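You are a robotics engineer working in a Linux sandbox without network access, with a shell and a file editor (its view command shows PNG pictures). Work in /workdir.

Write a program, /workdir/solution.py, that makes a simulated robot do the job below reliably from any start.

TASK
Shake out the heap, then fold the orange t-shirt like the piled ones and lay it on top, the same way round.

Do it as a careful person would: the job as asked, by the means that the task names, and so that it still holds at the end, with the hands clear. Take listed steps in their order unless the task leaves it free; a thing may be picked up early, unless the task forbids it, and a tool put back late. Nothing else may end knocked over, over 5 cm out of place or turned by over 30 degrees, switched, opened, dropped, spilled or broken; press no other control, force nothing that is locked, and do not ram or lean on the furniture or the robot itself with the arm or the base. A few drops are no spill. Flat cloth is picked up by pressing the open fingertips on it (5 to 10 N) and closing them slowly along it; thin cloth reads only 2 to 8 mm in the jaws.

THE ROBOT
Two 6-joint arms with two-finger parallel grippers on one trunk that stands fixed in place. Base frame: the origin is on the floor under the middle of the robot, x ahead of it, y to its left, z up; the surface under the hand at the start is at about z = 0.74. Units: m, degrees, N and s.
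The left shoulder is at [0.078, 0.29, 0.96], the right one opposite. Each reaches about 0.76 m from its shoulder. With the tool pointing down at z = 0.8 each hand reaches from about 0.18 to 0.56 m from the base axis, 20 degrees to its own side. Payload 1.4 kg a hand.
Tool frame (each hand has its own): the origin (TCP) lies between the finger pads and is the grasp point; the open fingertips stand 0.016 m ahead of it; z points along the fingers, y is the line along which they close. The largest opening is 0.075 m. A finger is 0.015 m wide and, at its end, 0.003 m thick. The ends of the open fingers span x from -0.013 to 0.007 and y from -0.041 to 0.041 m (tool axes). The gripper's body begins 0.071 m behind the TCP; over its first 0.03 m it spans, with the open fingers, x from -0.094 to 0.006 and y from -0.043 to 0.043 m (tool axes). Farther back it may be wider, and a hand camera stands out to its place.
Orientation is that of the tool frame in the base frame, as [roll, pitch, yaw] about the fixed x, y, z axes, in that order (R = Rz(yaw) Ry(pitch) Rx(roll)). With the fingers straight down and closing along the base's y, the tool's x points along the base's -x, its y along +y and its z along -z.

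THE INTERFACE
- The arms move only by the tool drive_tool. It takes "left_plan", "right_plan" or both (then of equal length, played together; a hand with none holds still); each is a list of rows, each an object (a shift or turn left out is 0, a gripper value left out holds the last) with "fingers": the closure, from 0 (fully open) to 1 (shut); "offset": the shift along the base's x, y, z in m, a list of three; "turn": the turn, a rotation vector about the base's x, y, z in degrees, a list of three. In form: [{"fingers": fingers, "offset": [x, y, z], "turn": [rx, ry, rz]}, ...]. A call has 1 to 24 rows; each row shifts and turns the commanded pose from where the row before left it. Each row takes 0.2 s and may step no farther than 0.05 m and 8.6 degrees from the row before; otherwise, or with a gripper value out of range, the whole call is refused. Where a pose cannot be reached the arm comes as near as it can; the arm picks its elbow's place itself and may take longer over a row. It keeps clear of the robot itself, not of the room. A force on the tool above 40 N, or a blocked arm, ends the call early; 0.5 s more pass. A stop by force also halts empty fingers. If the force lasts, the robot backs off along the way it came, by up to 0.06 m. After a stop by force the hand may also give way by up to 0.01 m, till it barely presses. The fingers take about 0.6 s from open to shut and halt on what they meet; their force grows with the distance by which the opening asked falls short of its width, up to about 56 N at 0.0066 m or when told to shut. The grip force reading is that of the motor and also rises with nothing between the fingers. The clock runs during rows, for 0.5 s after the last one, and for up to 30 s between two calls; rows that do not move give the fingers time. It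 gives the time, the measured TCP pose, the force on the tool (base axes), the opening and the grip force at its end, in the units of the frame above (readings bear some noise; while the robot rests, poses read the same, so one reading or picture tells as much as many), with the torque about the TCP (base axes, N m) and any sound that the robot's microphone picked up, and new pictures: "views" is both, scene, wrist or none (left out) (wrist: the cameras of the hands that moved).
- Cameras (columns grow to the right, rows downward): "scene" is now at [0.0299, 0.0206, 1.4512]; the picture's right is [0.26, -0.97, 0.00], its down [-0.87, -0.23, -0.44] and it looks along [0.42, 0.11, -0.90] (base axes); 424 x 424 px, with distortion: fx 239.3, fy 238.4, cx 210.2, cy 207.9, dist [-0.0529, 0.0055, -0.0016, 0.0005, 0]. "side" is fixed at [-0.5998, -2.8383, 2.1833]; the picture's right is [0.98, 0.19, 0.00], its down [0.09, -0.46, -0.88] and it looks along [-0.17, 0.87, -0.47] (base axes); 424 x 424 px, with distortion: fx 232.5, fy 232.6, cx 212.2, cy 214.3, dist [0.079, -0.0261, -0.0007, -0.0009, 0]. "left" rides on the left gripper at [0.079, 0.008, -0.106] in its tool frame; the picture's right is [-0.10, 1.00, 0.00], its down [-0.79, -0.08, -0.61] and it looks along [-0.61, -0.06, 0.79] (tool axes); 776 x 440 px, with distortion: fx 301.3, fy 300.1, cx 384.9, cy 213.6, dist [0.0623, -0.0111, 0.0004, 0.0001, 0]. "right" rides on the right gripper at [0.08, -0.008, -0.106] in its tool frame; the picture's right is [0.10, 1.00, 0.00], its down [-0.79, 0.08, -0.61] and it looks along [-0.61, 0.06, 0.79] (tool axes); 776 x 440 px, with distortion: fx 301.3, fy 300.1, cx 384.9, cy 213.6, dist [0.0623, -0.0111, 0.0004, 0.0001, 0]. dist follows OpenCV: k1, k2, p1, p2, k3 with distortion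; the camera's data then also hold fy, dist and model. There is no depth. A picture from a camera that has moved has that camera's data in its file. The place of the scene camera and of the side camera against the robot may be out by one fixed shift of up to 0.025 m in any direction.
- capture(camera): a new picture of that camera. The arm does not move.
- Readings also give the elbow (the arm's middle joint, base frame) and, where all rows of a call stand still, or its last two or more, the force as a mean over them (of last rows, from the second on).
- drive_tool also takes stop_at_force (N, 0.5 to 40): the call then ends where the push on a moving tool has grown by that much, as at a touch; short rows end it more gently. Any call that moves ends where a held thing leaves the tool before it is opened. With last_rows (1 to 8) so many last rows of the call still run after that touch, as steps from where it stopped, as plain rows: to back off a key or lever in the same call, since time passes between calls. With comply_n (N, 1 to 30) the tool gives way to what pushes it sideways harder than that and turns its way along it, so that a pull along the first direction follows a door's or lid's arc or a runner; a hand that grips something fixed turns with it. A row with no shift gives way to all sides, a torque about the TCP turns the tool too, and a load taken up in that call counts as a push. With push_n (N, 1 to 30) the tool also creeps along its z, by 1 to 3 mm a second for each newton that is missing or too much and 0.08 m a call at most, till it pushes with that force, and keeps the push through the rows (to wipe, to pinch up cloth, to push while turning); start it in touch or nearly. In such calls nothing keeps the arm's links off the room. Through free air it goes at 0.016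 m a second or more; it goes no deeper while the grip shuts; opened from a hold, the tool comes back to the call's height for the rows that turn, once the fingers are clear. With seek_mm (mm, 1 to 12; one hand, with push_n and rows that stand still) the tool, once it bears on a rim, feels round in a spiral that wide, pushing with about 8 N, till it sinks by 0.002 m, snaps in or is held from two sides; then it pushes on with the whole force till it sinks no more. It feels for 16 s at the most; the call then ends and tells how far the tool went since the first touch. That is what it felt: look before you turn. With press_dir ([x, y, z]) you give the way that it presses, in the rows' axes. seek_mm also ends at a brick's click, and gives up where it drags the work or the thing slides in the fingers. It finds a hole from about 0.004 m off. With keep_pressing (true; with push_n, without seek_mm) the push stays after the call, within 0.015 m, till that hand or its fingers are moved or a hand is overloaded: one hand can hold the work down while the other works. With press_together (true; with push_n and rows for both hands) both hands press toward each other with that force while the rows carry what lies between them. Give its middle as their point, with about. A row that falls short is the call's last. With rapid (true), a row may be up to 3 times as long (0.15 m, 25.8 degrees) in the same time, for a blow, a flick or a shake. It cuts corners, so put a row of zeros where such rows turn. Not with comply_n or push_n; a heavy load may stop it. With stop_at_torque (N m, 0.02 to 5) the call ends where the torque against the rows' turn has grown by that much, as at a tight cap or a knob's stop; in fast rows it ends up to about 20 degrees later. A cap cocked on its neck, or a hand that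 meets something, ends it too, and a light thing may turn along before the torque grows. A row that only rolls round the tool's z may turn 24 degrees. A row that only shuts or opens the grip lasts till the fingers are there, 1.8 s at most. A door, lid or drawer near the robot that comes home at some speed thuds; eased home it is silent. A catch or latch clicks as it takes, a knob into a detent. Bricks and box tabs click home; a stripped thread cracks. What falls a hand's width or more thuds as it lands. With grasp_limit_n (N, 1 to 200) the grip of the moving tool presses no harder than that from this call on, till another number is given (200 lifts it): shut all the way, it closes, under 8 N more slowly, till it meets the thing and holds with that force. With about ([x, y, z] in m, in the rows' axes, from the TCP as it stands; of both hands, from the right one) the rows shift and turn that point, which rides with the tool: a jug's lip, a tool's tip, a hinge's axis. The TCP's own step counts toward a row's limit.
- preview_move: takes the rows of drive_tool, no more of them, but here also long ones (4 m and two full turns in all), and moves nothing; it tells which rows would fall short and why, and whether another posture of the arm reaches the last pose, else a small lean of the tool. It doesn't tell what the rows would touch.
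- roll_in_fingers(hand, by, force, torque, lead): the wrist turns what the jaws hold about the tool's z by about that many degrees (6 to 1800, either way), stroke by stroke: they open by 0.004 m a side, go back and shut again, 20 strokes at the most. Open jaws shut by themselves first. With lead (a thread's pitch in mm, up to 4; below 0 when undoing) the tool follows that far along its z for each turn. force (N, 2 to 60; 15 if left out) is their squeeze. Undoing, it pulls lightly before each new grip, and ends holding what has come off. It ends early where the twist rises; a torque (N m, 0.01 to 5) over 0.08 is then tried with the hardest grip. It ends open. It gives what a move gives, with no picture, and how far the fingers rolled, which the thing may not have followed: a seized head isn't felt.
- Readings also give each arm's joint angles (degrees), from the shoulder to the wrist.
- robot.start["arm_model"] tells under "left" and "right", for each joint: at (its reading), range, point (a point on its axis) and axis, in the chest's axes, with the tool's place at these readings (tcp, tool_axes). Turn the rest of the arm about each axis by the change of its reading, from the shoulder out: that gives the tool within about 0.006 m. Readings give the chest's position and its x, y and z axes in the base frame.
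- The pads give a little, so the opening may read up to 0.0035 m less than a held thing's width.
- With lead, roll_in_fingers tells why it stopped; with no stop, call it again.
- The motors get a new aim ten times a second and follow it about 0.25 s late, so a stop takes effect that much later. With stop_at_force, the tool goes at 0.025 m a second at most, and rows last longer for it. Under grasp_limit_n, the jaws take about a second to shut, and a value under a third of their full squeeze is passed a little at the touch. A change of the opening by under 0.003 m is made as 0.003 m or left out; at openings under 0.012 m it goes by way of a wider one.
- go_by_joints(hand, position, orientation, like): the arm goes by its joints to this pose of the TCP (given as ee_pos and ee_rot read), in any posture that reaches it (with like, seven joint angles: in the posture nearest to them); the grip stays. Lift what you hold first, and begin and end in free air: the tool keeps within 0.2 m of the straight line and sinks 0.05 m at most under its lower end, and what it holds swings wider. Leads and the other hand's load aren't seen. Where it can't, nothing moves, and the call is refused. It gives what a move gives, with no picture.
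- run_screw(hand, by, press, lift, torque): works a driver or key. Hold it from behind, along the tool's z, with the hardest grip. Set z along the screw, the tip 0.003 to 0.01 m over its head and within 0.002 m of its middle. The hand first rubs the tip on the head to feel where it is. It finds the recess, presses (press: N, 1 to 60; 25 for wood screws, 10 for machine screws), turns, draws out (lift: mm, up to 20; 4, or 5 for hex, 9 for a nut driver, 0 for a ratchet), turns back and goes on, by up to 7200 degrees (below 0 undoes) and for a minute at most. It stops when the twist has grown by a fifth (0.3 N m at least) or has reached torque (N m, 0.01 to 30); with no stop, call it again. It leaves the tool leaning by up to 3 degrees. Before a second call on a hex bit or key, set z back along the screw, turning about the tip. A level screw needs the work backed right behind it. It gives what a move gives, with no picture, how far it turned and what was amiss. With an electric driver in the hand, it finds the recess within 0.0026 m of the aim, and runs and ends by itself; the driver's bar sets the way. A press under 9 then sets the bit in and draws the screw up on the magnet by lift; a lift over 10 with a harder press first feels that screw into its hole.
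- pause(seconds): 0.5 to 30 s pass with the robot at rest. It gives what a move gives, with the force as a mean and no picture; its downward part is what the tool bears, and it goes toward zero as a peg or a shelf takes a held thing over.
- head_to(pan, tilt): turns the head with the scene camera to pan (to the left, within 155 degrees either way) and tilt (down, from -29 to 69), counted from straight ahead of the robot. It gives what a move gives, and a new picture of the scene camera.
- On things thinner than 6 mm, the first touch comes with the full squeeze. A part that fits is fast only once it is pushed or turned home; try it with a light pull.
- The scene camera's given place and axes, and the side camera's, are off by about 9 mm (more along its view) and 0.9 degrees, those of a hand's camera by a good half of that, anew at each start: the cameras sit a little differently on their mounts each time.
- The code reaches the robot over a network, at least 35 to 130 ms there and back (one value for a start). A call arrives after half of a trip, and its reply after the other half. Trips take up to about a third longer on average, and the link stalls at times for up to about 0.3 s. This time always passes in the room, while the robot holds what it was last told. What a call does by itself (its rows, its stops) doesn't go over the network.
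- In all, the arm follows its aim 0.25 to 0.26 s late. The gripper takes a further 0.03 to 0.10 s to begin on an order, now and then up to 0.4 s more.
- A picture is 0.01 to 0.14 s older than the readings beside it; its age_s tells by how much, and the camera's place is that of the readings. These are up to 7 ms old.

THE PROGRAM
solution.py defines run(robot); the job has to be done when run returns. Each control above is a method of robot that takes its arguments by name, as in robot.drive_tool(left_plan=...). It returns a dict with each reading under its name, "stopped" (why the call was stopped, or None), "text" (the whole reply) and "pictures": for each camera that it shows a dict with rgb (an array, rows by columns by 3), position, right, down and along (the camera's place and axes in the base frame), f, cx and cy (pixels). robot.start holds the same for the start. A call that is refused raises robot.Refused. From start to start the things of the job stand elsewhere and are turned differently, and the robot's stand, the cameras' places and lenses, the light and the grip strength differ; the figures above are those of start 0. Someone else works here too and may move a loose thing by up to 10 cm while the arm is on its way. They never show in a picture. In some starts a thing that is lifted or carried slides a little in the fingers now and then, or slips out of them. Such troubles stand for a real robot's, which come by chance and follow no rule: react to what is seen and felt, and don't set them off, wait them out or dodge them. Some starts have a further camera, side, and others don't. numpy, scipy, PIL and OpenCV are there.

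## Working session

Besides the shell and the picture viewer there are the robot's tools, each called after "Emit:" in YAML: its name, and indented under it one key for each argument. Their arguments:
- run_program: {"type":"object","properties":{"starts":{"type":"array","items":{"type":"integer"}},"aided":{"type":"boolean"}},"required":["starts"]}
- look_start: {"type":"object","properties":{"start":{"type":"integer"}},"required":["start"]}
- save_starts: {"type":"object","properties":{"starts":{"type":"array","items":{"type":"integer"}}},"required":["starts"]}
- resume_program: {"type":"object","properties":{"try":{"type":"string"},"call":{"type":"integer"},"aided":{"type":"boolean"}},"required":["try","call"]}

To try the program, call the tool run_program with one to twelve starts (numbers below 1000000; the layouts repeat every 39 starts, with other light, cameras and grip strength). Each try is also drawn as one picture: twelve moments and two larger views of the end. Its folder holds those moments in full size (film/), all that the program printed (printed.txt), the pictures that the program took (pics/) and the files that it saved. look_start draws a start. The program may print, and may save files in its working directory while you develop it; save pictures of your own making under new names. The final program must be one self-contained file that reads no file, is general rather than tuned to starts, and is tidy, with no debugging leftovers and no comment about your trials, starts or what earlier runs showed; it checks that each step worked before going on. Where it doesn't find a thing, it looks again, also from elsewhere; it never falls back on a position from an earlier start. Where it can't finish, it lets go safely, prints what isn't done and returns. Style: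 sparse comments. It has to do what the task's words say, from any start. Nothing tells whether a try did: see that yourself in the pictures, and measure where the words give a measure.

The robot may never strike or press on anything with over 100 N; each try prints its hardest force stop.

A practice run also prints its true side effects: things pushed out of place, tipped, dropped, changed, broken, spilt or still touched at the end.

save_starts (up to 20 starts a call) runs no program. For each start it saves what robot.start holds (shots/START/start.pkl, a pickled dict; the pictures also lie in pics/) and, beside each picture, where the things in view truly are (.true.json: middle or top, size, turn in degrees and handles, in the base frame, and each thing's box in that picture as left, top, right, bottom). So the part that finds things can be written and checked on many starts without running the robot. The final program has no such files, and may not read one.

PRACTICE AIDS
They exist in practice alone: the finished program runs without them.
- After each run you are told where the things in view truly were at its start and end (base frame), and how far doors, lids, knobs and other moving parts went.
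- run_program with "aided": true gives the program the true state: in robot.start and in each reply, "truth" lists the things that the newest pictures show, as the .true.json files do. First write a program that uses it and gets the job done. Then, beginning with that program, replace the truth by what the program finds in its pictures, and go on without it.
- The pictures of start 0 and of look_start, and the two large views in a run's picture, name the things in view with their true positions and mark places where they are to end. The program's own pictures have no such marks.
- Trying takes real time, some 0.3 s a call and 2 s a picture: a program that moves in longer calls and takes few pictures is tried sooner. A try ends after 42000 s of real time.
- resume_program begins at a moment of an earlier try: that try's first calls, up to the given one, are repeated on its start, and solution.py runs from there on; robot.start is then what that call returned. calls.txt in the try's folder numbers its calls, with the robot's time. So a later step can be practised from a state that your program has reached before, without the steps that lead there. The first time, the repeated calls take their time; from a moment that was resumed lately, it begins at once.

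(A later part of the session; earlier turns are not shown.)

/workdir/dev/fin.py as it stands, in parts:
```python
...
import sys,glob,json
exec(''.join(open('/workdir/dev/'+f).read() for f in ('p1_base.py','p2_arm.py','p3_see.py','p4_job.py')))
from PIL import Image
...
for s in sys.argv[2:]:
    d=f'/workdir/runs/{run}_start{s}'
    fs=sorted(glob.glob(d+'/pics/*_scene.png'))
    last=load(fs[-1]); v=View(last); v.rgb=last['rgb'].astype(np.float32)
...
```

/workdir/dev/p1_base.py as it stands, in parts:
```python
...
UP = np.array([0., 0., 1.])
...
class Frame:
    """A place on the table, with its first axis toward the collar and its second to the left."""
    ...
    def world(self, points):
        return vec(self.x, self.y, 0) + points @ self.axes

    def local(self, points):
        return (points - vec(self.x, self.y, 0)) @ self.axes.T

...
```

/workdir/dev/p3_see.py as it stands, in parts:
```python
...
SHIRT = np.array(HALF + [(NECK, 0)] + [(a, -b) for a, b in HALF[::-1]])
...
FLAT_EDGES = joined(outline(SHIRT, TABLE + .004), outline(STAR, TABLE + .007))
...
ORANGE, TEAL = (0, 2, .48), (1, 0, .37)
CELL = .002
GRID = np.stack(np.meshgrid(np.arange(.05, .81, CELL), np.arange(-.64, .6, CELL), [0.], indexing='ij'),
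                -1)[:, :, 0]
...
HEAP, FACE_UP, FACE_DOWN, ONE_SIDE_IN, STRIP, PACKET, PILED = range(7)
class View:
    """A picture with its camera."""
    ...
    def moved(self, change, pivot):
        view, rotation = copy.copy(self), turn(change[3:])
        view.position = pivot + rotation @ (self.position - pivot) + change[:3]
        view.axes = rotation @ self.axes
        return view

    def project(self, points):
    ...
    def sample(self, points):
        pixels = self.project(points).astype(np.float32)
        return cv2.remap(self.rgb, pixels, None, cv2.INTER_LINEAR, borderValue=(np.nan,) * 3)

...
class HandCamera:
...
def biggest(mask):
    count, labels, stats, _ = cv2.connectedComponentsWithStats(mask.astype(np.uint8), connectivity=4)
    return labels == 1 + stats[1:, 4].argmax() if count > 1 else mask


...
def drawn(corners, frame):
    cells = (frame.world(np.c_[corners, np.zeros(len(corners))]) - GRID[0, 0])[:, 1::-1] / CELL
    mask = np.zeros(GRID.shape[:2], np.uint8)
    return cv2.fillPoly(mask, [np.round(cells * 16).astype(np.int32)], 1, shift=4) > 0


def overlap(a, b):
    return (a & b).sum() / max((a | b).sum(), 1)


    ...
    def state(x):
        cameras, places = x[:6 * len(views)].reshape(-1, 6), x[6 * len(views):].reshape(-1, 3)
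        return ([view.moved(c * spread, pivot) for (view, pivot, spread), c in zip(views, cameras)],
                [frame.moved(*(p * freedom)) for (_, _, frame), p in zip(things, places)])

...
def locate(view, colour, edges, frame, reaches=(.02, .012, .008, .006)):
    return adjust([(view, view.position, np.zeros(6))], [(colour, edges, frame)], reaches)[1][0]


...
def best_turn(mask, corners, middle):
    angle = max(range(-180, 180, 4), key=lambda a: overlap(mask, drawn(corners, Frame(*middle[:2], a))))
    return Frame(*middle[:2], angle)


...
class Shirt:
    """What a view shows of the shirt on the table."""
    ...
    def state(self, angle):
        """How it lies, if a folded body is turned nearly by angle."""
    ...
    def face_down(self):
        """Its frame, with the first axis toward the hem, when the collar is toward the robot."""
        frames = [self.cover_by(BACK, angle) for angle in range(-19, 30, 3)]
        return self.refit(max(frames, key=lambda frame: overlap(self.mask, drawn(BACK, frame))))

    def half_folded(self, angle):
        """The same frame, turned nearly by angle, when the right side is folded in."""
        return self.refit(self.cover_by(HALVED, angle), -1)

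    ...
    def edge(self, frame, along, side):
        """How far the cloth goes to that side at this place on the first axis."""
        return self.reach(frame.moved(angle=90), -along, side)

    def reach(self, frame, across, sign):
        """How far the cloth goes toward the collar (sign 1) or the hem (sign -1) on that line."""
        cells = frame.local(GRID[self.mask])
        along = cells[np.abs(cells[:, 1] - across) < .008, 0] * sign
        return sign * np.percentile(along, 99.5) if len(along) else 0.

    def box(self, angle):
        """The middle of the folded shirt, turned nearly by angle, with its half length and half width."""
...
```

View /workdir/m.png

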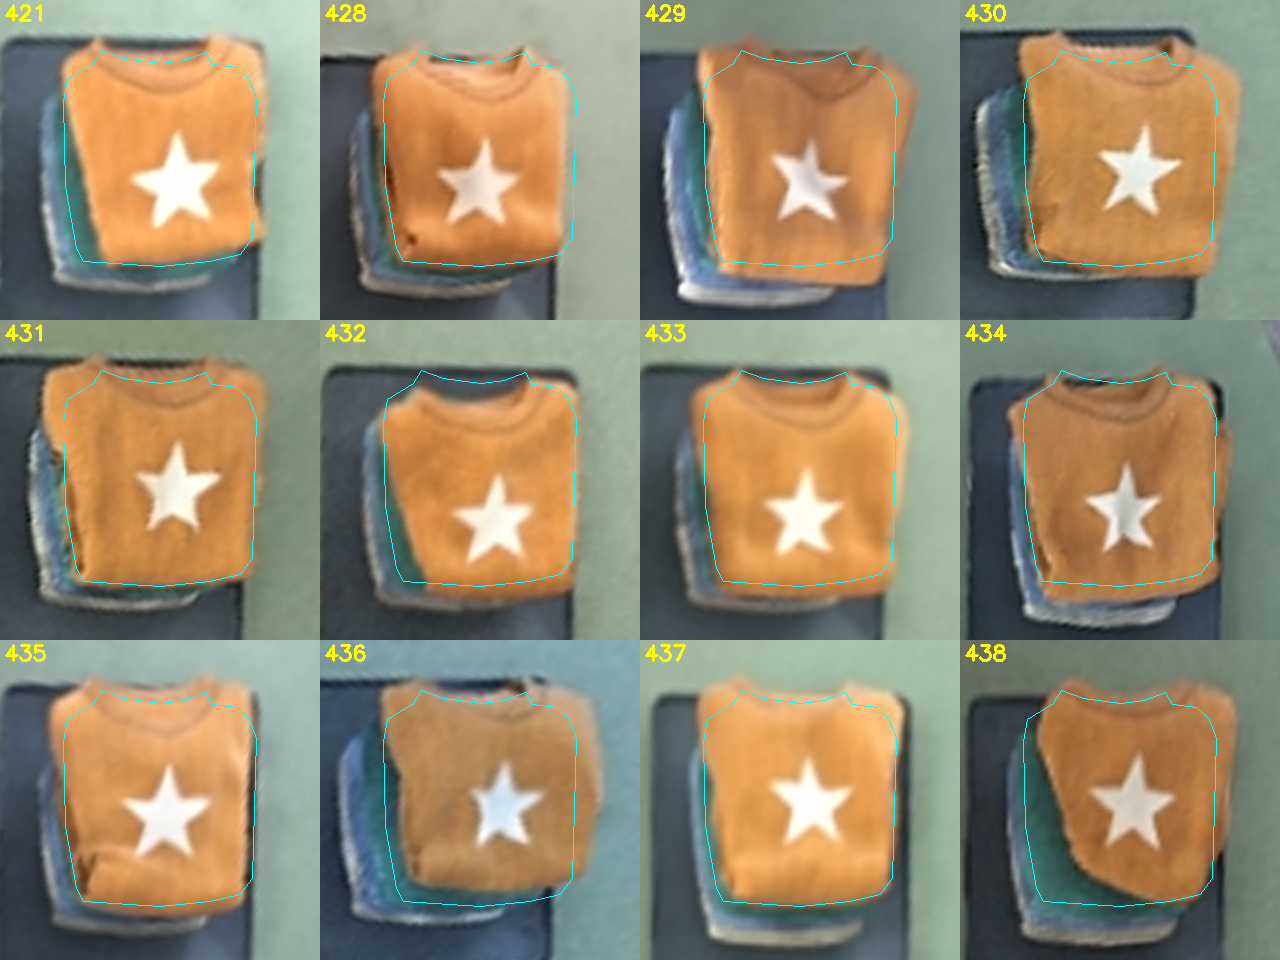

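```bash
cd /workdir; cat > dev/sq.py <<'E'
# sq.py dir first last: rectified scene pictures of a final-build run
import sys,glob,json
exec(''.join(open('/workdir/dev/'+f).read() for f in ('p1_base.py','p2_arm.py','p3_see.py','p4_job.py')))
from PIL import Image
def load(f):
    p=json.load(open(f[:-4]+'.json')); p['rgb']=np.array(Image.open(f).convert('RGB')); return p
tiles=[]
for a in sys.argv[1:]:
    d,lo,hi=a.split(':')
    for f in sorted(glob.glob('/workdir/runs/'+d+'/pics/*_scene.png')):
        k=int(f.split('/')[-1][:3])
        if not int(lo)<=k<=int(hi): continue
        p=load(f); v=View(p); n=260
        x,y=np.meshgrid(np.linspace(.72,.24,n),np.linspace(.32,-.16,n),indexing='ij')
        im=cv2.remap(p['rgb'],v.project(np.dstack([x,y,0*x+.755])).astype(np.float32),None,cv2.INTER_CUBIC)
        cv2.putText(im,d[9:]+':%d'%k,(4,16),0,.5,(255,255,0),1); tiles.append(im)
    while len(tiles)%6: tiles.append(tiles[0]*0)
Image.fromarray(np.vstack([np.hstack(tiles[i:i+6]) for i in range(0,len(tiles),6)])).save('/workdir/m.png')
E
python dev/sq.py 065_start436:60:125 065_start438:60:130
```

```text
(no output)
```

View /workdir/m.png

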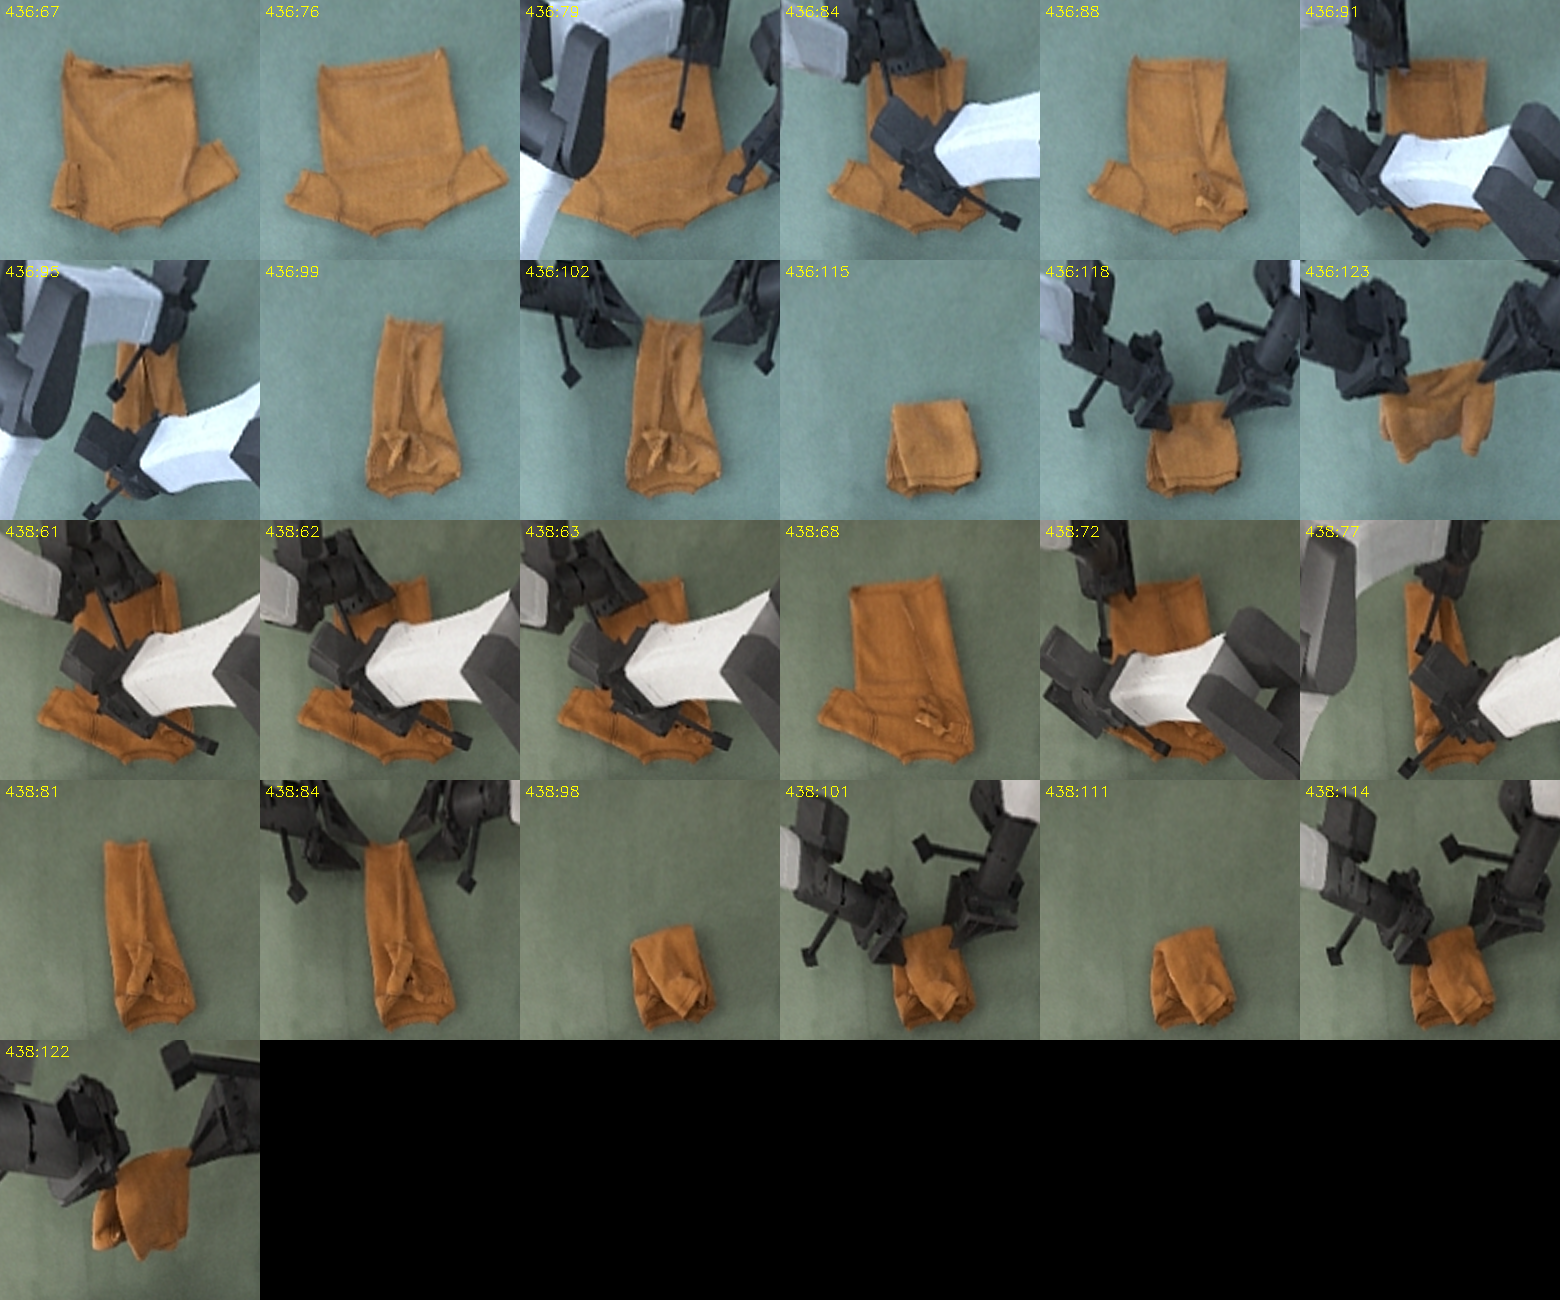

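```bash
cd /workdir; cat > dev/sw.py <<'E'
# sw.py dirs: widths of the half-folded shirt, the strip and the packet
import sys,glob,json
exec(''.join(open('/workdir/dev/'+f).read() for f in ('p1_base.py','p2_arm.py','p3_see.py','p4_job.py')))
from PIL import Image
from multiprocessing import Pool
def load(f):
    p=json.load(open(f[:-4]+'.json')); p['rgb']=np.array(Image.open(f).convert('RGB')); return p
def one(d):
    fs=sorted(glob.glob(d+'/pics/*_scene.png')); got={}; ang=5
    for f in fs[2:]:
        v=View(load(f))
        g=v.sample(GRID[110:290,250:460]+UP*.75).max(-1)
        if (g<45).mean()>.01: continue
        sh=Shirt(v)
        if sh.area<.01: continue
        try: st=sh.state(ang)
        except Exception: continue
        if st==FACE_DOWN: b=sh.face_down(); ang=b.angle; got[st]=[sh.edge(b,.18,s) for s in (-1,1)]
        if st==ONE_SIDE_IN and st not in got: b=sh.half_folded(ang); ang=b.angle; got[st]=[sh.edge(b,.18,s) for s in (-1,1)]+[sh.edge(b,.05,-1),sh.edge(b,-.07,-1)]
        if st==STRIP and st not in got: b,l,w=sh.box(ang); ang=b.angle; got[st]=[sh.edge(b,a,1)-sh.edge(b,a,-1) for a in (l-.03,0,.06-l)]+[2*l]
        if st==PACKET and st not in got: b,l,w=sh.box(ang); got[st]=[sh.edge(b,a,1)-sh.edge(b,a,-1) for a in (l-.03,.05-l)]+[2*l,sh.reach(b,.04,1)-sh.reach(b,-.04,1)]
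    return d,np.concatenate([got.get(k,[np.nan]*n) for k,n in ((FACE_DOWN,2),(ONE_SIDE_IN,4),(STRIP,4),(PACKET,4))])*1e3
with Pool(4) as p: R=p.map(one,sys.argv[1:])
print('          down r l | half r l mid sh | strip hem mid sh len | packet fold sh len skew')
A=np.array([r for _,r in R])
for d,r in sorted(R,key=lambda x:np.nan_to_num(x[1][6],nan=999))[:14]: print('%-8s'%d[5:].replace('_start','/'),*['%4.0f'%x for x in r])
print('mean    ',*['%4.0f'%x for x in np.nanmean(A,0)]); print('std     ',*['%4.0f'%x for x in np.nanstd(A,0)]); print('n       ',*['%4.0f'%x for x in np.isfinite(A).sum(0)])
np.save('/tmp/sw.npy',A)
E
time python dev/sw.py runs/06[0-5]_*
```

```text
          down r l | half r l mid sh | strip hem mid sh len | packet fold sh len skew
064/406  -127  126  -35  129  -50  -70   84  119  153  331  124  152  174   -5
063/319  -128  118  -31  134  -53  -73   87  122  153  327  122  154  176   -7
063/303   -85  104  -45  135  -72  -90   88  129  157  328  132  150  188   -8
064/38   -127  130  -82   91 -104 -126   89  132  169  334  140  169  175  -12
065/438  -124  130  -40  136  -61  -83   89  118  144  347  122  144  176   -7
062/246  -129  120  -79  129 -105 -129   90  122  150  336  121  150  185   -4
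065/428  -121  127  -45  135  -63  -78   91  124  154  332  177  192  168   -0
064/32   -110  121  -48  100  -93  -54   91  122  144  321  172  185  164    3
065/432  -121  129  -49  134  -62  -74   92  127  155  337  172  187  189   -7
063/324  -128  130  -37  133  -60  -69   94  125  155  338  122  154  188  -16
062/303  -120  126  -51  133  -63  -80   95  120  152  334  124  152  182   -2
062/277  -127  113  -44  131  -65  -87   95  126  157  328  170  188  192   -4
062/304  -131  131  -50  133  -74  -86   96  135  158  351  137  156  179   -6
065/435  -131  123  -81  109  -95  -76   96  126  155  340  172  182  152   -2
mean     -127  126  -59  123  -79  -82  101  130  155  339  150  167  179   -3
std         8    7   15   15   23   17    8    6   14    9   25   16   12    7
n          47   47   47   47   47   47   47   47   47   47   47   47   47   47
real	1m4.847s
user	1m49.601s
sys	0m9.094s
```

```bash
cd /workdir; cat > dev/hb.py <<'E'
import sys,re,numpy as np,ast
sys.path.insert(0,'/workdir/dev'); from sv import *
def g(T,k): return np.array(ast.literal_eval(re.search(k+r' (\[\[.*?\]\]|\[.*?\])',T).group(1)))
R=[]
for d in sys.argv[1:]:
    L=open(d+'/log.txt').read().split('\n'); r={}
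    for i,l in enumerate(L):
        for st in (5,6):
            if 'see:' in l and 'state %d'%st in l and ' T c' in L[i-1] and (st not in r or st==6):
                T=L[i-1]; C=g(T,'corners'); n=g(T,'neck'); own=g(T,'own')
                k=np.argsort(np.linalg.norm(C-n,axis=1)); sh,fo=C[k[:2]].mean(0),C[k[2:]].mean(0)
                ax=(fo-sh) if st==5 else (sh-fo); f=Frame(*sh[:2],np.degrees(np.arctan2(ax[1],ax[0])))
                h=f.local(own[:2]); r[st]=[h[:,1].mean(),np.ptp(h[:,1]),h[:,0].mean(),f.local(n)[1],np.linalg.norm(C[k[2]]-C[k[3]]),np.linalg.norm(C[k[0]]-C[k[1]])]
    if len(r)==2: R.append(r[5]+r[6])
R=np.array(R)*1e3; np.set_printoptions(linewidth=150,suppress=True)
print(len(R),'hem across, width, along, neck across, fold w, shoulder w | on pile'); print(np.median(R,0).round()); print(R.mean(0).round()); print(R.std(0).round())
E
python dev/hb.py runs/05[89]_* runs/06[0-3]_*; grep -n "CREASE\|\.053\|\.058\|\.062" dev/p4_04[7-9].py dev/p4_05[0-2].py | cut -c1-170 | head -20
```

```text
70 hem across, width, along, neck across, fold w, shoulder w | on pile
[-10.  39.  14.  -4. 126. 162. -11.  55. -37.  -2. 126. 157.]
[-10.  42.  13.  -4. 127. 160. -11.  57. -37.  -3. 125. 157.]
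[12. 23. 11.  7.  8. 13. 14. 30. 13.  9.  9. 11.]
dev/p4_051.py:8:P = dict({'in': .027}, outer=1.5, hem_grip=.018, off=.035, tips=.086, arch=.08, taut=.006, tilt=60, clasp=.02, clear=.165, far=.78, drop=.04, near=.42, to
dev/p4_052.py:8:P = dict({'in': .027}, outer=1.5, hem_grip=.018, off=.035, tips=.086, arch=.068, taut=.006, tilt=60, clasp=.02, clear=.165, far=.78, drop=.04, near=.42, t
```

```bash
cd /workdir; cat > dev/sp.py <<'E'
# sp.py dirs: strip and packet of final-build runs
import sys,glob,json
exec(''.join(open('/workdir/dev/'+f).read() for f in ('p1_base.py','p2_arm.py','p3_see.py','p4_job.py')))
from PIL import Image
from multiprocessing import Pool
def load(f):
    p=json.load(open(f[:-4]+'.json')); p['rgb']=np.array(Image.open(f).convert('RGB')); return p
def one(d):
    fs=sorted(glob.glob(d+'/pics/*_scene.png')); ims=[]; fr=None; txt=''
    for f in fs[4:]:
        if glob.glob(f.replace('scene','left')): continue
        p=load(f); v=View(p); sh=Shirt(v)
        if sh.area<.01 or not sh.rise: continue
        try: st=sh.state(5 if fr is None else fr.angle)
        except Exception: continue
        if st==STRIP and not ims: fr,l,w=sh.box(5); txt='%.0f %.0f %.0f'%tuple(1e3*(sh.edge(fr,a,1)-sh.edge(fr,a,-1)) for a in (l-.03,0,.06-l)); fr=fr.moved(-l); top=.36
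        elif st==PACKET and len(ims)==1: top=.21
        else: continue
        a,b=np.meshgrid(np.arange(top,-.015,-.001),np.arange(.11,-.11,-.001),indexing='ij')
        ims.append(cv2.remap(p['rgb'],v.project(fr.world(np.dstack([a,b,0*a+(.752 if top>.3 else .757)]))).astype(np.float32),None,cv2.INTER_CUBIC))
    if len(ims)<2: return np.zeros((480,176,3),np.uint8)
    im=cv2.resize(np.vstack(ims),(176,480),interpolation=cv2.INTER_AREA); cv2.putText(im,d.split('start')[1]+': '+txt,(2,12),0,.45,(255,255,0),1); return im
with Pool(4) as p: T=p.map(one,sys.argv[1:])
n=8 if len(T)>12 else 6
while len(T)%n: T.append(T[0]*0)
Image.fromarray(np.vstack([np.hstack(T[i:i+n]) for i in range(0,len(T),n)])).save('/workdir/m.png')
E
python dev/sp.py runs/06[45]_*
```

```text
(no output)
```

View /workdir/m.png

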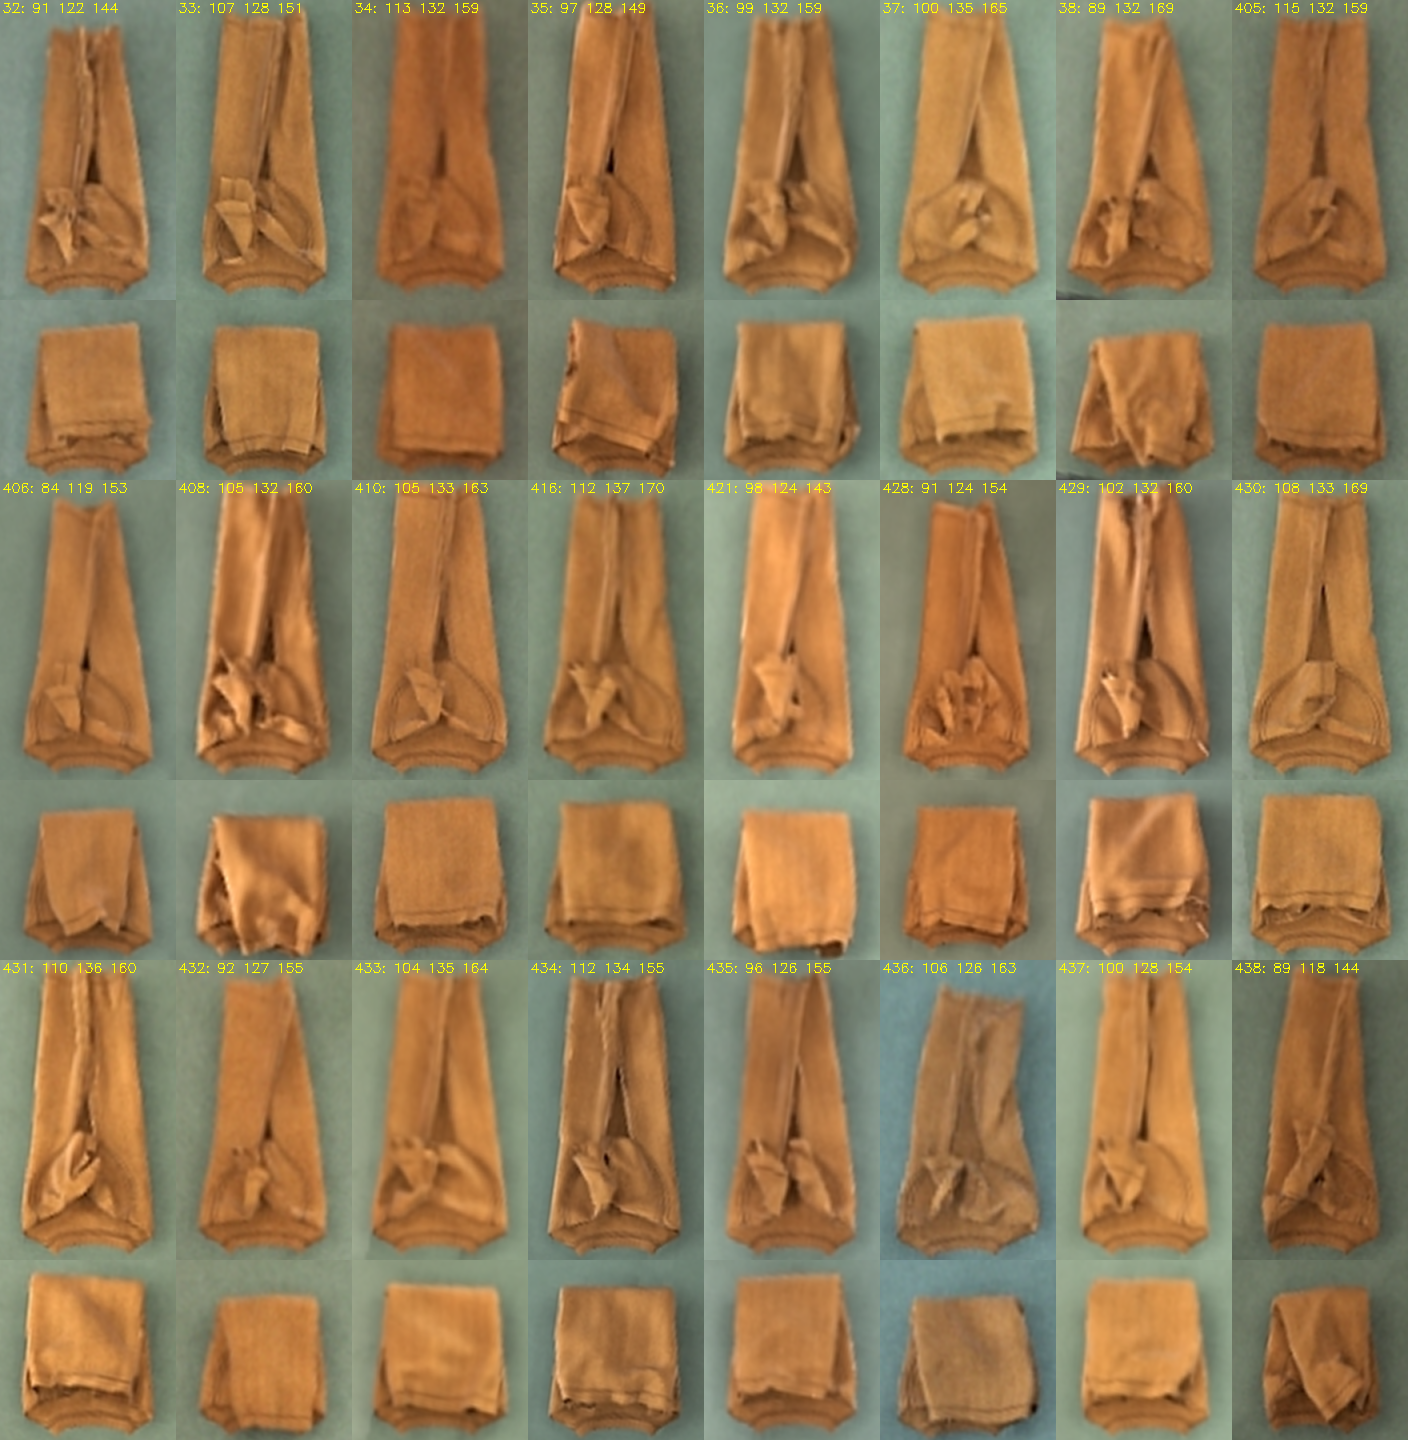

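```bash
cd /workdir; sed -n 80,140p dev/dbg.py | cut -c1-220; for d in runs/06[23]_*; do echo -n "${d#runs/}: "; grep -h "overhang\|excess" $d/log.txt | sed 's/ \+/ /g' | cut -c1-60 | tr '\n' ';'; echo; done
```

```text
    AG[0] = out[1]; NA[0] += 1; cv2.imwrite('al%02d.jpg' % NA[0], im[:350]); return out
Shirt.align = align
down0 = Job.set_down
def set_down(self, wish, *a):
    log('       wish', {h: wish[h][0][:2].round(3).tolist() for h in wish}); return down0(self, wish, *a)
Job.set_down = set_down
cal0 = Job.calibrate
def calibrate(self):
    cal0(self); pickle.dump((self.camera_shift, self.camera_turn, {h: c.shift for h, c in self.cameras.items()}, self.gaze), open('state.pkl', 'wb'))
Job.calibrate = calibrate
def restore(self, run):
    self.camera_shift, self.camera_turn, shifts, self.gaze = pickle.load(open('/workdir/runs/%s_start%d/state.pkl' % (run, START), 'rb'))
    self.cameras = {h: HandCamera.__new__(HandCamera) for h in HANDS}
    for h in HANDS: self.cameras[h].shift = shifts[h]
over0 = Job.overhang
def overhang(self, back, side, goal):
    e = over0(self, back, side, goal); v = self.bare_view(); f = self.shirt.follow(v, back, side, goal)
    log('       overhang', side, {h: round(float(x) * 1e3, 1) for h, x in e.items()}, 'body', (goal.local(f(0, 0))[:2] * 1e3).round(), round(f.angle - goal.angle, 1))
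    A, B = np.meshgrid(np.arange(.27, -.19, -.002), np.arange(.24, -.24, -.002), indexing='ij')
    im = np.ascontiguousarray(np.nan_to_num(v.sample(f.world(np.dstack([A, B, A * 0 + .75])))).clip(0, 255).astype(np.uint8)[:, :, ::-1])
    for y in (0, -.08, .08): cv2.line(im, (int((.24 - y) / .002), 0), (int((.24 - y) / .002), 230), (255, 255, 0), 1)
    cv2.imwrite('ov%03d.jpg' % self.robot.n, im); return e
Job.overhang = overhang
land0 = Job.landing
def landing(self):
    f = land0(self); log('       landing', (np.array(f) * 1e3).round()); return f
Job.landing = landing
def minit(self, *a): Exception.__init__(self, *a); log('   ' + type(self).__name__.upper(), *a); print(type(self).__name__, *a)
Failed.__init__ = minit
ch0 = Shirt.changed
def changed(self, view):
    c = ch0(self, view); log('       changed %.3f' % c); return c
Shirt.changed = changed
062_start237:  overhang -1 {'left': 0.8, 'right': 0.0} body [-20. -7.] -1.; overhang 1 {'left': 0.0, 'right': 7.0} body [-2. 5.] 4.9; overhang 1 {'left': 0.0, 'right': 3.1} body [-2. 4.] 4.8;
062_start246:  overhang -1 {'left': -12.1, 'right': 0.0} body [-11. -22.] ; overhang 1 {'left': 0.0, 'right': 0.0} body [2. 3.] 4.8;
062_start274:  overhang -1 {'left': -1.1, 'right': 0.0} body [ -9. -17.] 0; overhang 1 {'left': 0.0, 'right': -14.1} body [-2. 14.] 0.5;
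062_start277:  overhang -1 {'left': -1.8, 'right': 0.0} body [-7. -3.] -4.; overhang 1 {'left': 0.0, 'right': -13.0} body [-1. 12.] 2.1;
062_start281:  overhang -1 {'left': -11.1, 'right': 0.0} body [-19. -34.] ; overhang 1 {'left': 0.0, 'right': 4.1} body [ 1. -2.] 6.0; overhang 1 {'left': 0.0, 'right': 3.4} body [ 0. -2.] 6.0;
062_start284:  overhang -1 {'left': -0.8, 'right': 0.0} body [-13. 2.] -3.; overhang 1 {'left': 0.0, 'right': 2.3} body [-5. 9.] 3.9;
062_start286:  overhang -1 {'left': 1.0, 'right': 0.0} body [-2. -1.] -0.4; overhang 1 {'left': 0.0, 'right': -1.7} body [ 3. 10.] 2.7;
062_start290:  overhang -1 {'left': 0.6, 'right': 0.0} body [-15. -3.] -0.; overhang 1 {'left': 0.0, 'right': -2.2} body [-8. 8.] 7.3;
062_start296:  overhang -1 {'left': 7.0, 'right': 0.0} body [ -9. -17.] 0.; overhang -1 {'left': 5.0, 'right': 0.0} body [ -9. -17.] 0.; overhang -1 {'left': 0.5, 'right': 0.0} body [ -9. -17.] 1.; overhang 1 {'left': 0.0, 'right': 0.0} body [-4. 7.] 2.5;
062_start302:  overhang -1 {'left': 3.0, 'right': 0.0} body [-21. -24.] 1.; overhang 1 {'left': 6.4, 'right': 5.2} body [-15. -4.] 4.2; overhang 1 {'left': 0.0, 'right': 0.0} body [-15. -5.] 3.8;
062_start303:  overhang -1 {'left': 4.1, 'right': 0.0} body [-6. -6.] -1.0; overhang -1 {'left': 4.1, 'right': 0.0} body [-6. -5.] -0.7; overhang -1 {'left': 4.1, 'right': 0.0} body [-6. -5.] -0.8; overhang 1 {'left': 0.0, 'right': -11.5} body [-3. 8.] 4.0;
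062_start304:  overhang -1 {'left': 19.9, 'right': 0.0} body [-18. -1.] 0.; overhang -1 {'left': 3.7, 'right': 0.0} body [-18. -1.] 0.5; overhang 1 {'left': 0.0, 'right': -11.0} body [-7. 12.] 3.6;
063_start248:  overhang -1 {'left': 13.8, 'right': 0.0} body [-20. -0.] -1; overhang -1 {'left': 0.9, 'right': 0.0} body [-21. -1.] -2.; overhang 1 {'left': 0.0, 'right': 0.0} body [-6. 10.] 3.0;
063_start303:  overhang -1 {'left': 11.4, 'right': 0.0} body [-9. -5.] -4.; overhang -1 {'left': 0.2, 'right': 0.0} body [-9. -5.] -4.2; overhang 1 {'left': 0.0, 'right': 0.0} body [-10. 7.] 5.0;
063_start304:  overhang -1 {'left': -19.1, 'right': 0.0} body [-25. -22.] ; overhang 1 {'left': 0.0, 'right': 0.0} body [1. 6.] 1.9;
063_start312:  overhang -1 {'left': 3.4, 'right': 0.0} body [-23. -8.] -1.; overhang 1 {'left': 0.0, 'right': -5.0} body [-8. 2.] 7.2;
063_start314:  overhang -1 {'left': -2.9, 'right': 0.0} body [ -5. -13.] -; overhang 1 {'left': 0.0, 'right': 0.0} body [-5. 9.] 4.8;
063_start315:  overhang -1 {'left': -1.1, 'right': 0.0} body [-16. -2.] -3; overhang 1 {'left': 0.0, 'right': 4.1} body [1. 2.] 5.6; overhang 1 {'left': 0.0, 'right': 3.9} body [-1. 1.] 5.7;
063_start317:  overhang -1 {'left': -3.8, 'right': 0.0} body [-15. -7.] -1; overhang 1 {'left': 0.0, 'right': 0.0} body [-1. 7.] 7.6;
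063_start318:  overhang -1 {'left': 6.2, 'right': 0.0} body [-8. -4.] -2.3; overhang -1 {'left': 4.1, 'right': 0.0} body [-8. -4.] -2.3; overhang -1 {'left': 0.9, 'right': 0.0} body [-8. -4.] -2.2; overhang 1 {'left': 0.0, 'right': 0.0} body [-3. 6.] 5.7;
063_start319:  overhang -1 {'left': -8.0, 'right': 0.0} body [-9. -5.] -1.; overhang 1 {'left': 0.0, 'right': -0.5} body [-4. 11.] 2.7;
063_start322:  overhang -1 {'left': -2.0, 'right': 0.0} body [-6. -5.] -0.; overhang 1 {'left': 0.0, 'right': 0.0} body [ 0. 12.] 2.3;
063_start323:  overhang -1 {'left': 3.2, 'right': 0.0} body [-12. -5.] -0.; overhang 1 {'left': 0.0, 'right': 7.5} body [-2. 5.] 7.6; overhang 1 {'left': 0.0, 'right': 1.7} body [-4. 1.] 8.9;
063_start324:  overhang -1 {'left': -20.1, 'right': 0.0} body [-12. -17.] ; overhang 1 {'left': 0.0, 'right': 5.0} body [-5. 5.] 4.9; overhang 1 {'left': -1.6, 'right': 2.2} body [-6. 4.] 4.8;
```

```bash
cd /workdir; cat > dev/pl.py <<'E'
import glob,json,sys
for d in sys.argv[1:]:
    for f in sorted(glob.glob(d+'/pics/*_right.json'))[3:]:
        j=json.load(open(f))
        if j['position'][1]<-.1 and j['position'][2]>.93: print(f[:-5]+'.png')
E
python dev/pk9.py $(python dev/pl.py runs/065_*) | sed 's/c  nan  nan neck  nan//' | awk '{print $1,$6,$7,$8,$12,$13,$14,$15,$16,$17,$18}'; ls runs/065_start436/pics/*scene.png | sed 's/.*pics.//;s/_scene.png//' | tr '\n' ' '
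```

```text
065/421:108_right -43 11 (1.06) edge -35 slope 0.14 hand [-65. -43.
065/421:113_right -26 5 (1.09) edge -13 slope 0.14 hand [-49. -56.
065/428:098_right -1 26 (1.31) edge -1 slope 0.21 hand [-27. -38.
065/428:103_right -2 6 (1.38) edge -1 slope 0.14 hand [-31. -52.
065/429:091_right -1 11 (1.09) edge -6 slope -0.08 hand [-68. -37.
065/430:098_right 10 3 (1.25) edge 11 slope -0.02 hand [-50. -43.
065/431:093_right 10 -9 (1.59) edge -11 slope -0.07 hand [-47. -44.
065/431:098_right 8 -3 (1.53) edge -12 slope 0.05 hand [-42. -42.
065/432:105_right -16 11 (0.70) edge -14 slope 0.19 hand [-37. -64.
065/432:110_right 16 4 (0.92) edge 6 slope 0.08 hand [-20. -71.
065/433:106_right 0 6 (1.38) edge 2 slope -0.05 hand [-34. -68.
065/434:104_right -3 5 (1.30) edge 2 slope 0.09 hand [-36. -47.
065/435:107_right -28 11 (1.22) edge -36 slope 0.11 hand [-68. -45.
065/435:112_right -32 3 (1.38) edge -36 slope 0.03 hand [-71. -49.
065/436:126_right -4 4 (1.24) edge -14 slope 0.03 hand [-33. -34.
065/437:099_right -25 -28 (1.46) edge -25 slope -0.19 hand [-78. -73.
065/437:104_right -26 -22 (1.63) edge -26 slope -0.19 hand [-70. -71.
065/438:125_right -8 33 (0.88) edge 24 slope 0.12 hand [-55. -57.
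065/438:130_right 1 15 (1.21) edge 27 slope 0.26 hand [-57. -71.
065/438:135_right 2 9 (1.27) edge 19 slope 0.19 hand [-61. -78.
000 002 007 011 029 033 044 048 049 067 076 079 084 088 091 095 099 102 115 118 123 133 147 
```

View /workdir/m.png

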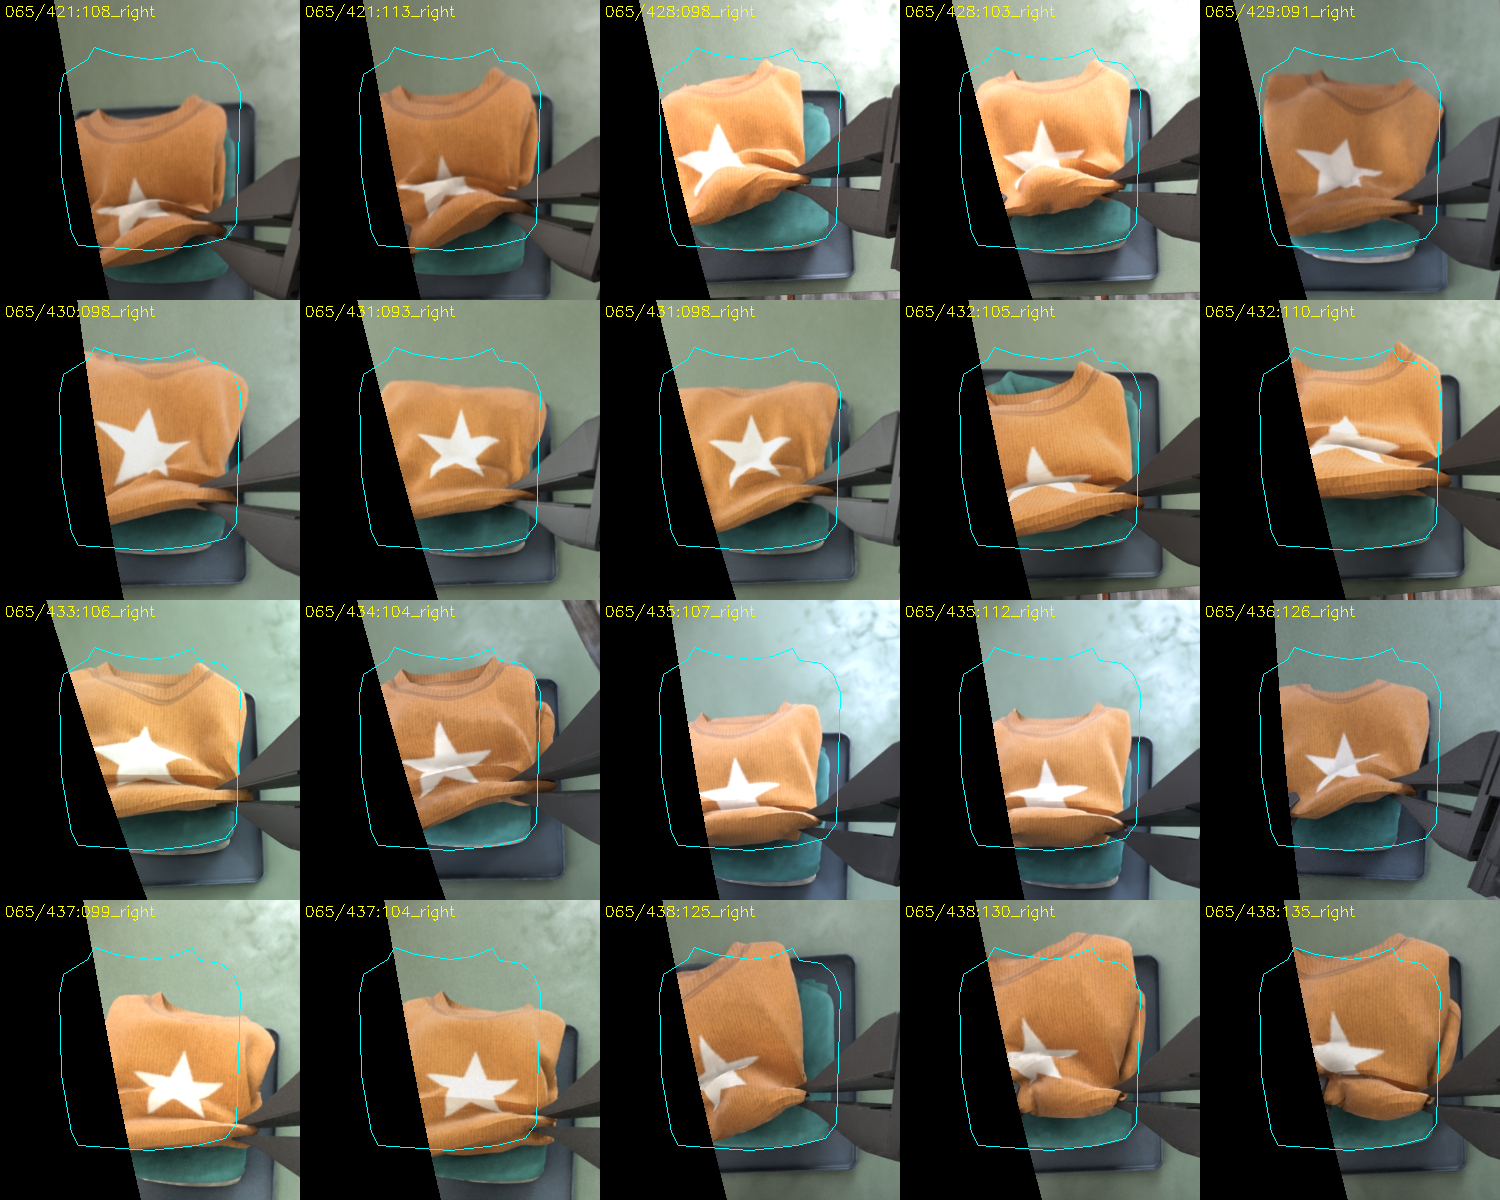

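```bash
cd /workdir; python dev/sq.py 065_start436:5:70; sed -n 8,40p runs/065_start436/calls.txt | tr '\n' ';'
```

```text
8 19.3 s drive_tool;9 23.5 s drive_tool;10 24.7 s drive_tool;11 28.6 s drive_tool;12 29.7 s drive_tool;13 33.5 s drive_tool;14 36.4 s drive_tool;15 41.8 s drive_tool;16 44.3 s drive_tool;17 46.1 s drive_tool;18 51.4 s drive_tool;19 52.6 s drive_tool;20 55.3 s drive_tool;21 59.3 s drive_tool;22 59.4 s capture;23 64.0 s drive_tool;24 65.2 s drive_tool;25 70.2 s drive_tool;26 71.9 s drive_tool;27 76.5 s drive_tool;28 78.9 s drive_tool;29 81.1 s drive_tool;30 82.7 s drive_tool;31 84.9 s drive_tool;32 88.9 s drive_tool;33 89.0 s capture;34 93.4 s drive_tool;35 94.6 s drive_tool;36 98.4 s drive_tool;37 99.6 s drive_tool;38 100.8 s drive_tool;39 104.2 s drive_tool;40 105.4 s drive_tool;
```

View /workdir/m.png

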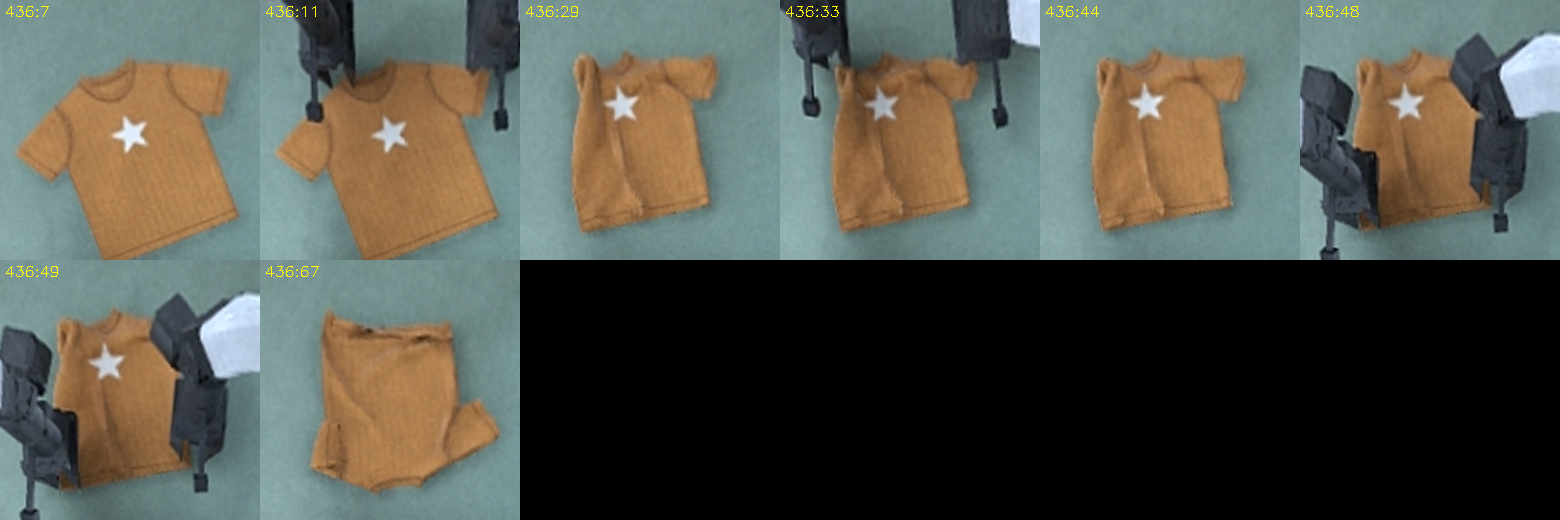

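```bash
cd /workdir; cat > dev/fs.py <<'E'
# fs.py dirs: is the flat shirt recognised in the first two looks?
import sys,glob,json
exec(''.join(open('/workdir/dev/'+f).read() for f in ('p1_base.py','p2_arm.py','p3_see.py','p4_job.py')))
from PIL import Image
from multiprocessing import Pool
def load(f):
    p=json.load(open(f[:-4]+'.json')); p['rgb']=np.array(Image.open(f).convert('RGB')); return p
def one(f):
    try: v=View(load(f)); sh=Shirt(v)
    except Exception as e: return None
    hole=biggest(sh.mask&~sh.cloth)
    if not hole.any(): return f,sh.area,0,0,0,0
    r=best_turn(sh.mask, SHIRT, GRID[hole].mean(0)); fr=locate(v, ORANGE, FLAT_EDGES, r)
    return f,sh.area,hole.sum()*CELL**2*1e3,overlap(sh.mask,drawn(SHIRT,r)),overlap(sh.mask,drawn(SHIRT,fr)),fr.angle
fs=[f for d in sys.argv[1:] for f in sorted(glob.glob(d+'/pics/00[2-9]_scene.png'))[:2]]
with Pool(4) as p: R=[r for r in p.map(one,fs) if r]
print(len(R))
for k in (2,4):
    for r in sorted(R,key=lambda r:r[k])[:8]: print(r[0][5:],np.round(r[1:],3))
    print()
print(np.percentile([r[2] for r in R],[1,5,25,50,75,95,99,100]).round(2))
E
python dev/fs.py runs/05[4-9]_* runs/06*
```

```text
96
063_start323/pics/007_scene.png [  0.105   1.1     0.976   0.975 -16.534]
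063_start323/pics/002_scene.png [  0.105   1.104   0.976   0.977 -16.541]
065_start428/pics/007_scene.png [0.099 1.508 0.943 0.943 1.351]
065_start428/pics/002_scene.png [0.099 1.52  0.943 0.943 1.354]
064_start34/pics/002_scene.png [0.108 1.652 0.95  0.962 1.966]
064_start34/pics/007_scene.png [0.108 1.664 0.951 0.962 2.077]
062_start296/pics/002_scene.png [ 0.105  1.676  0.972  0.973 15.443]
062_start296/pics/007_scene.png [ 0.105  1.68   0.973  0.972 15.405]

064_start32/pics/007_scene.png [ 0.094  2.092  0.895  0.889 20.399]
064_start32/pics/002_scene.png [ 0.094  2.08   0.894  0.89  20.407]
062_start277/pics/007_scene.png [ 0.097  2.372  0.925  0.924 21.954]
062_start277/pics/002_scene.png [ 0.097  2.372  0.925  0.925 21.949]
065_start436/pics/007_scene.png [ 0.096  2.88   0.925  0.926 21.278]
065_start436/pics/002_scene.png [ 0.096  2.864  0.926  0.926 21.285]
063_start319/pics/007_scene.png [ 0.098  1.924  0.927  0.929 22.099]
063_start319/pics/002_scene.png [ 0.098  1.92   0.927  0.929 22.051]

[1.1  1.66 1.9  2.07 2.23 2.47 2.86 2.88]
```

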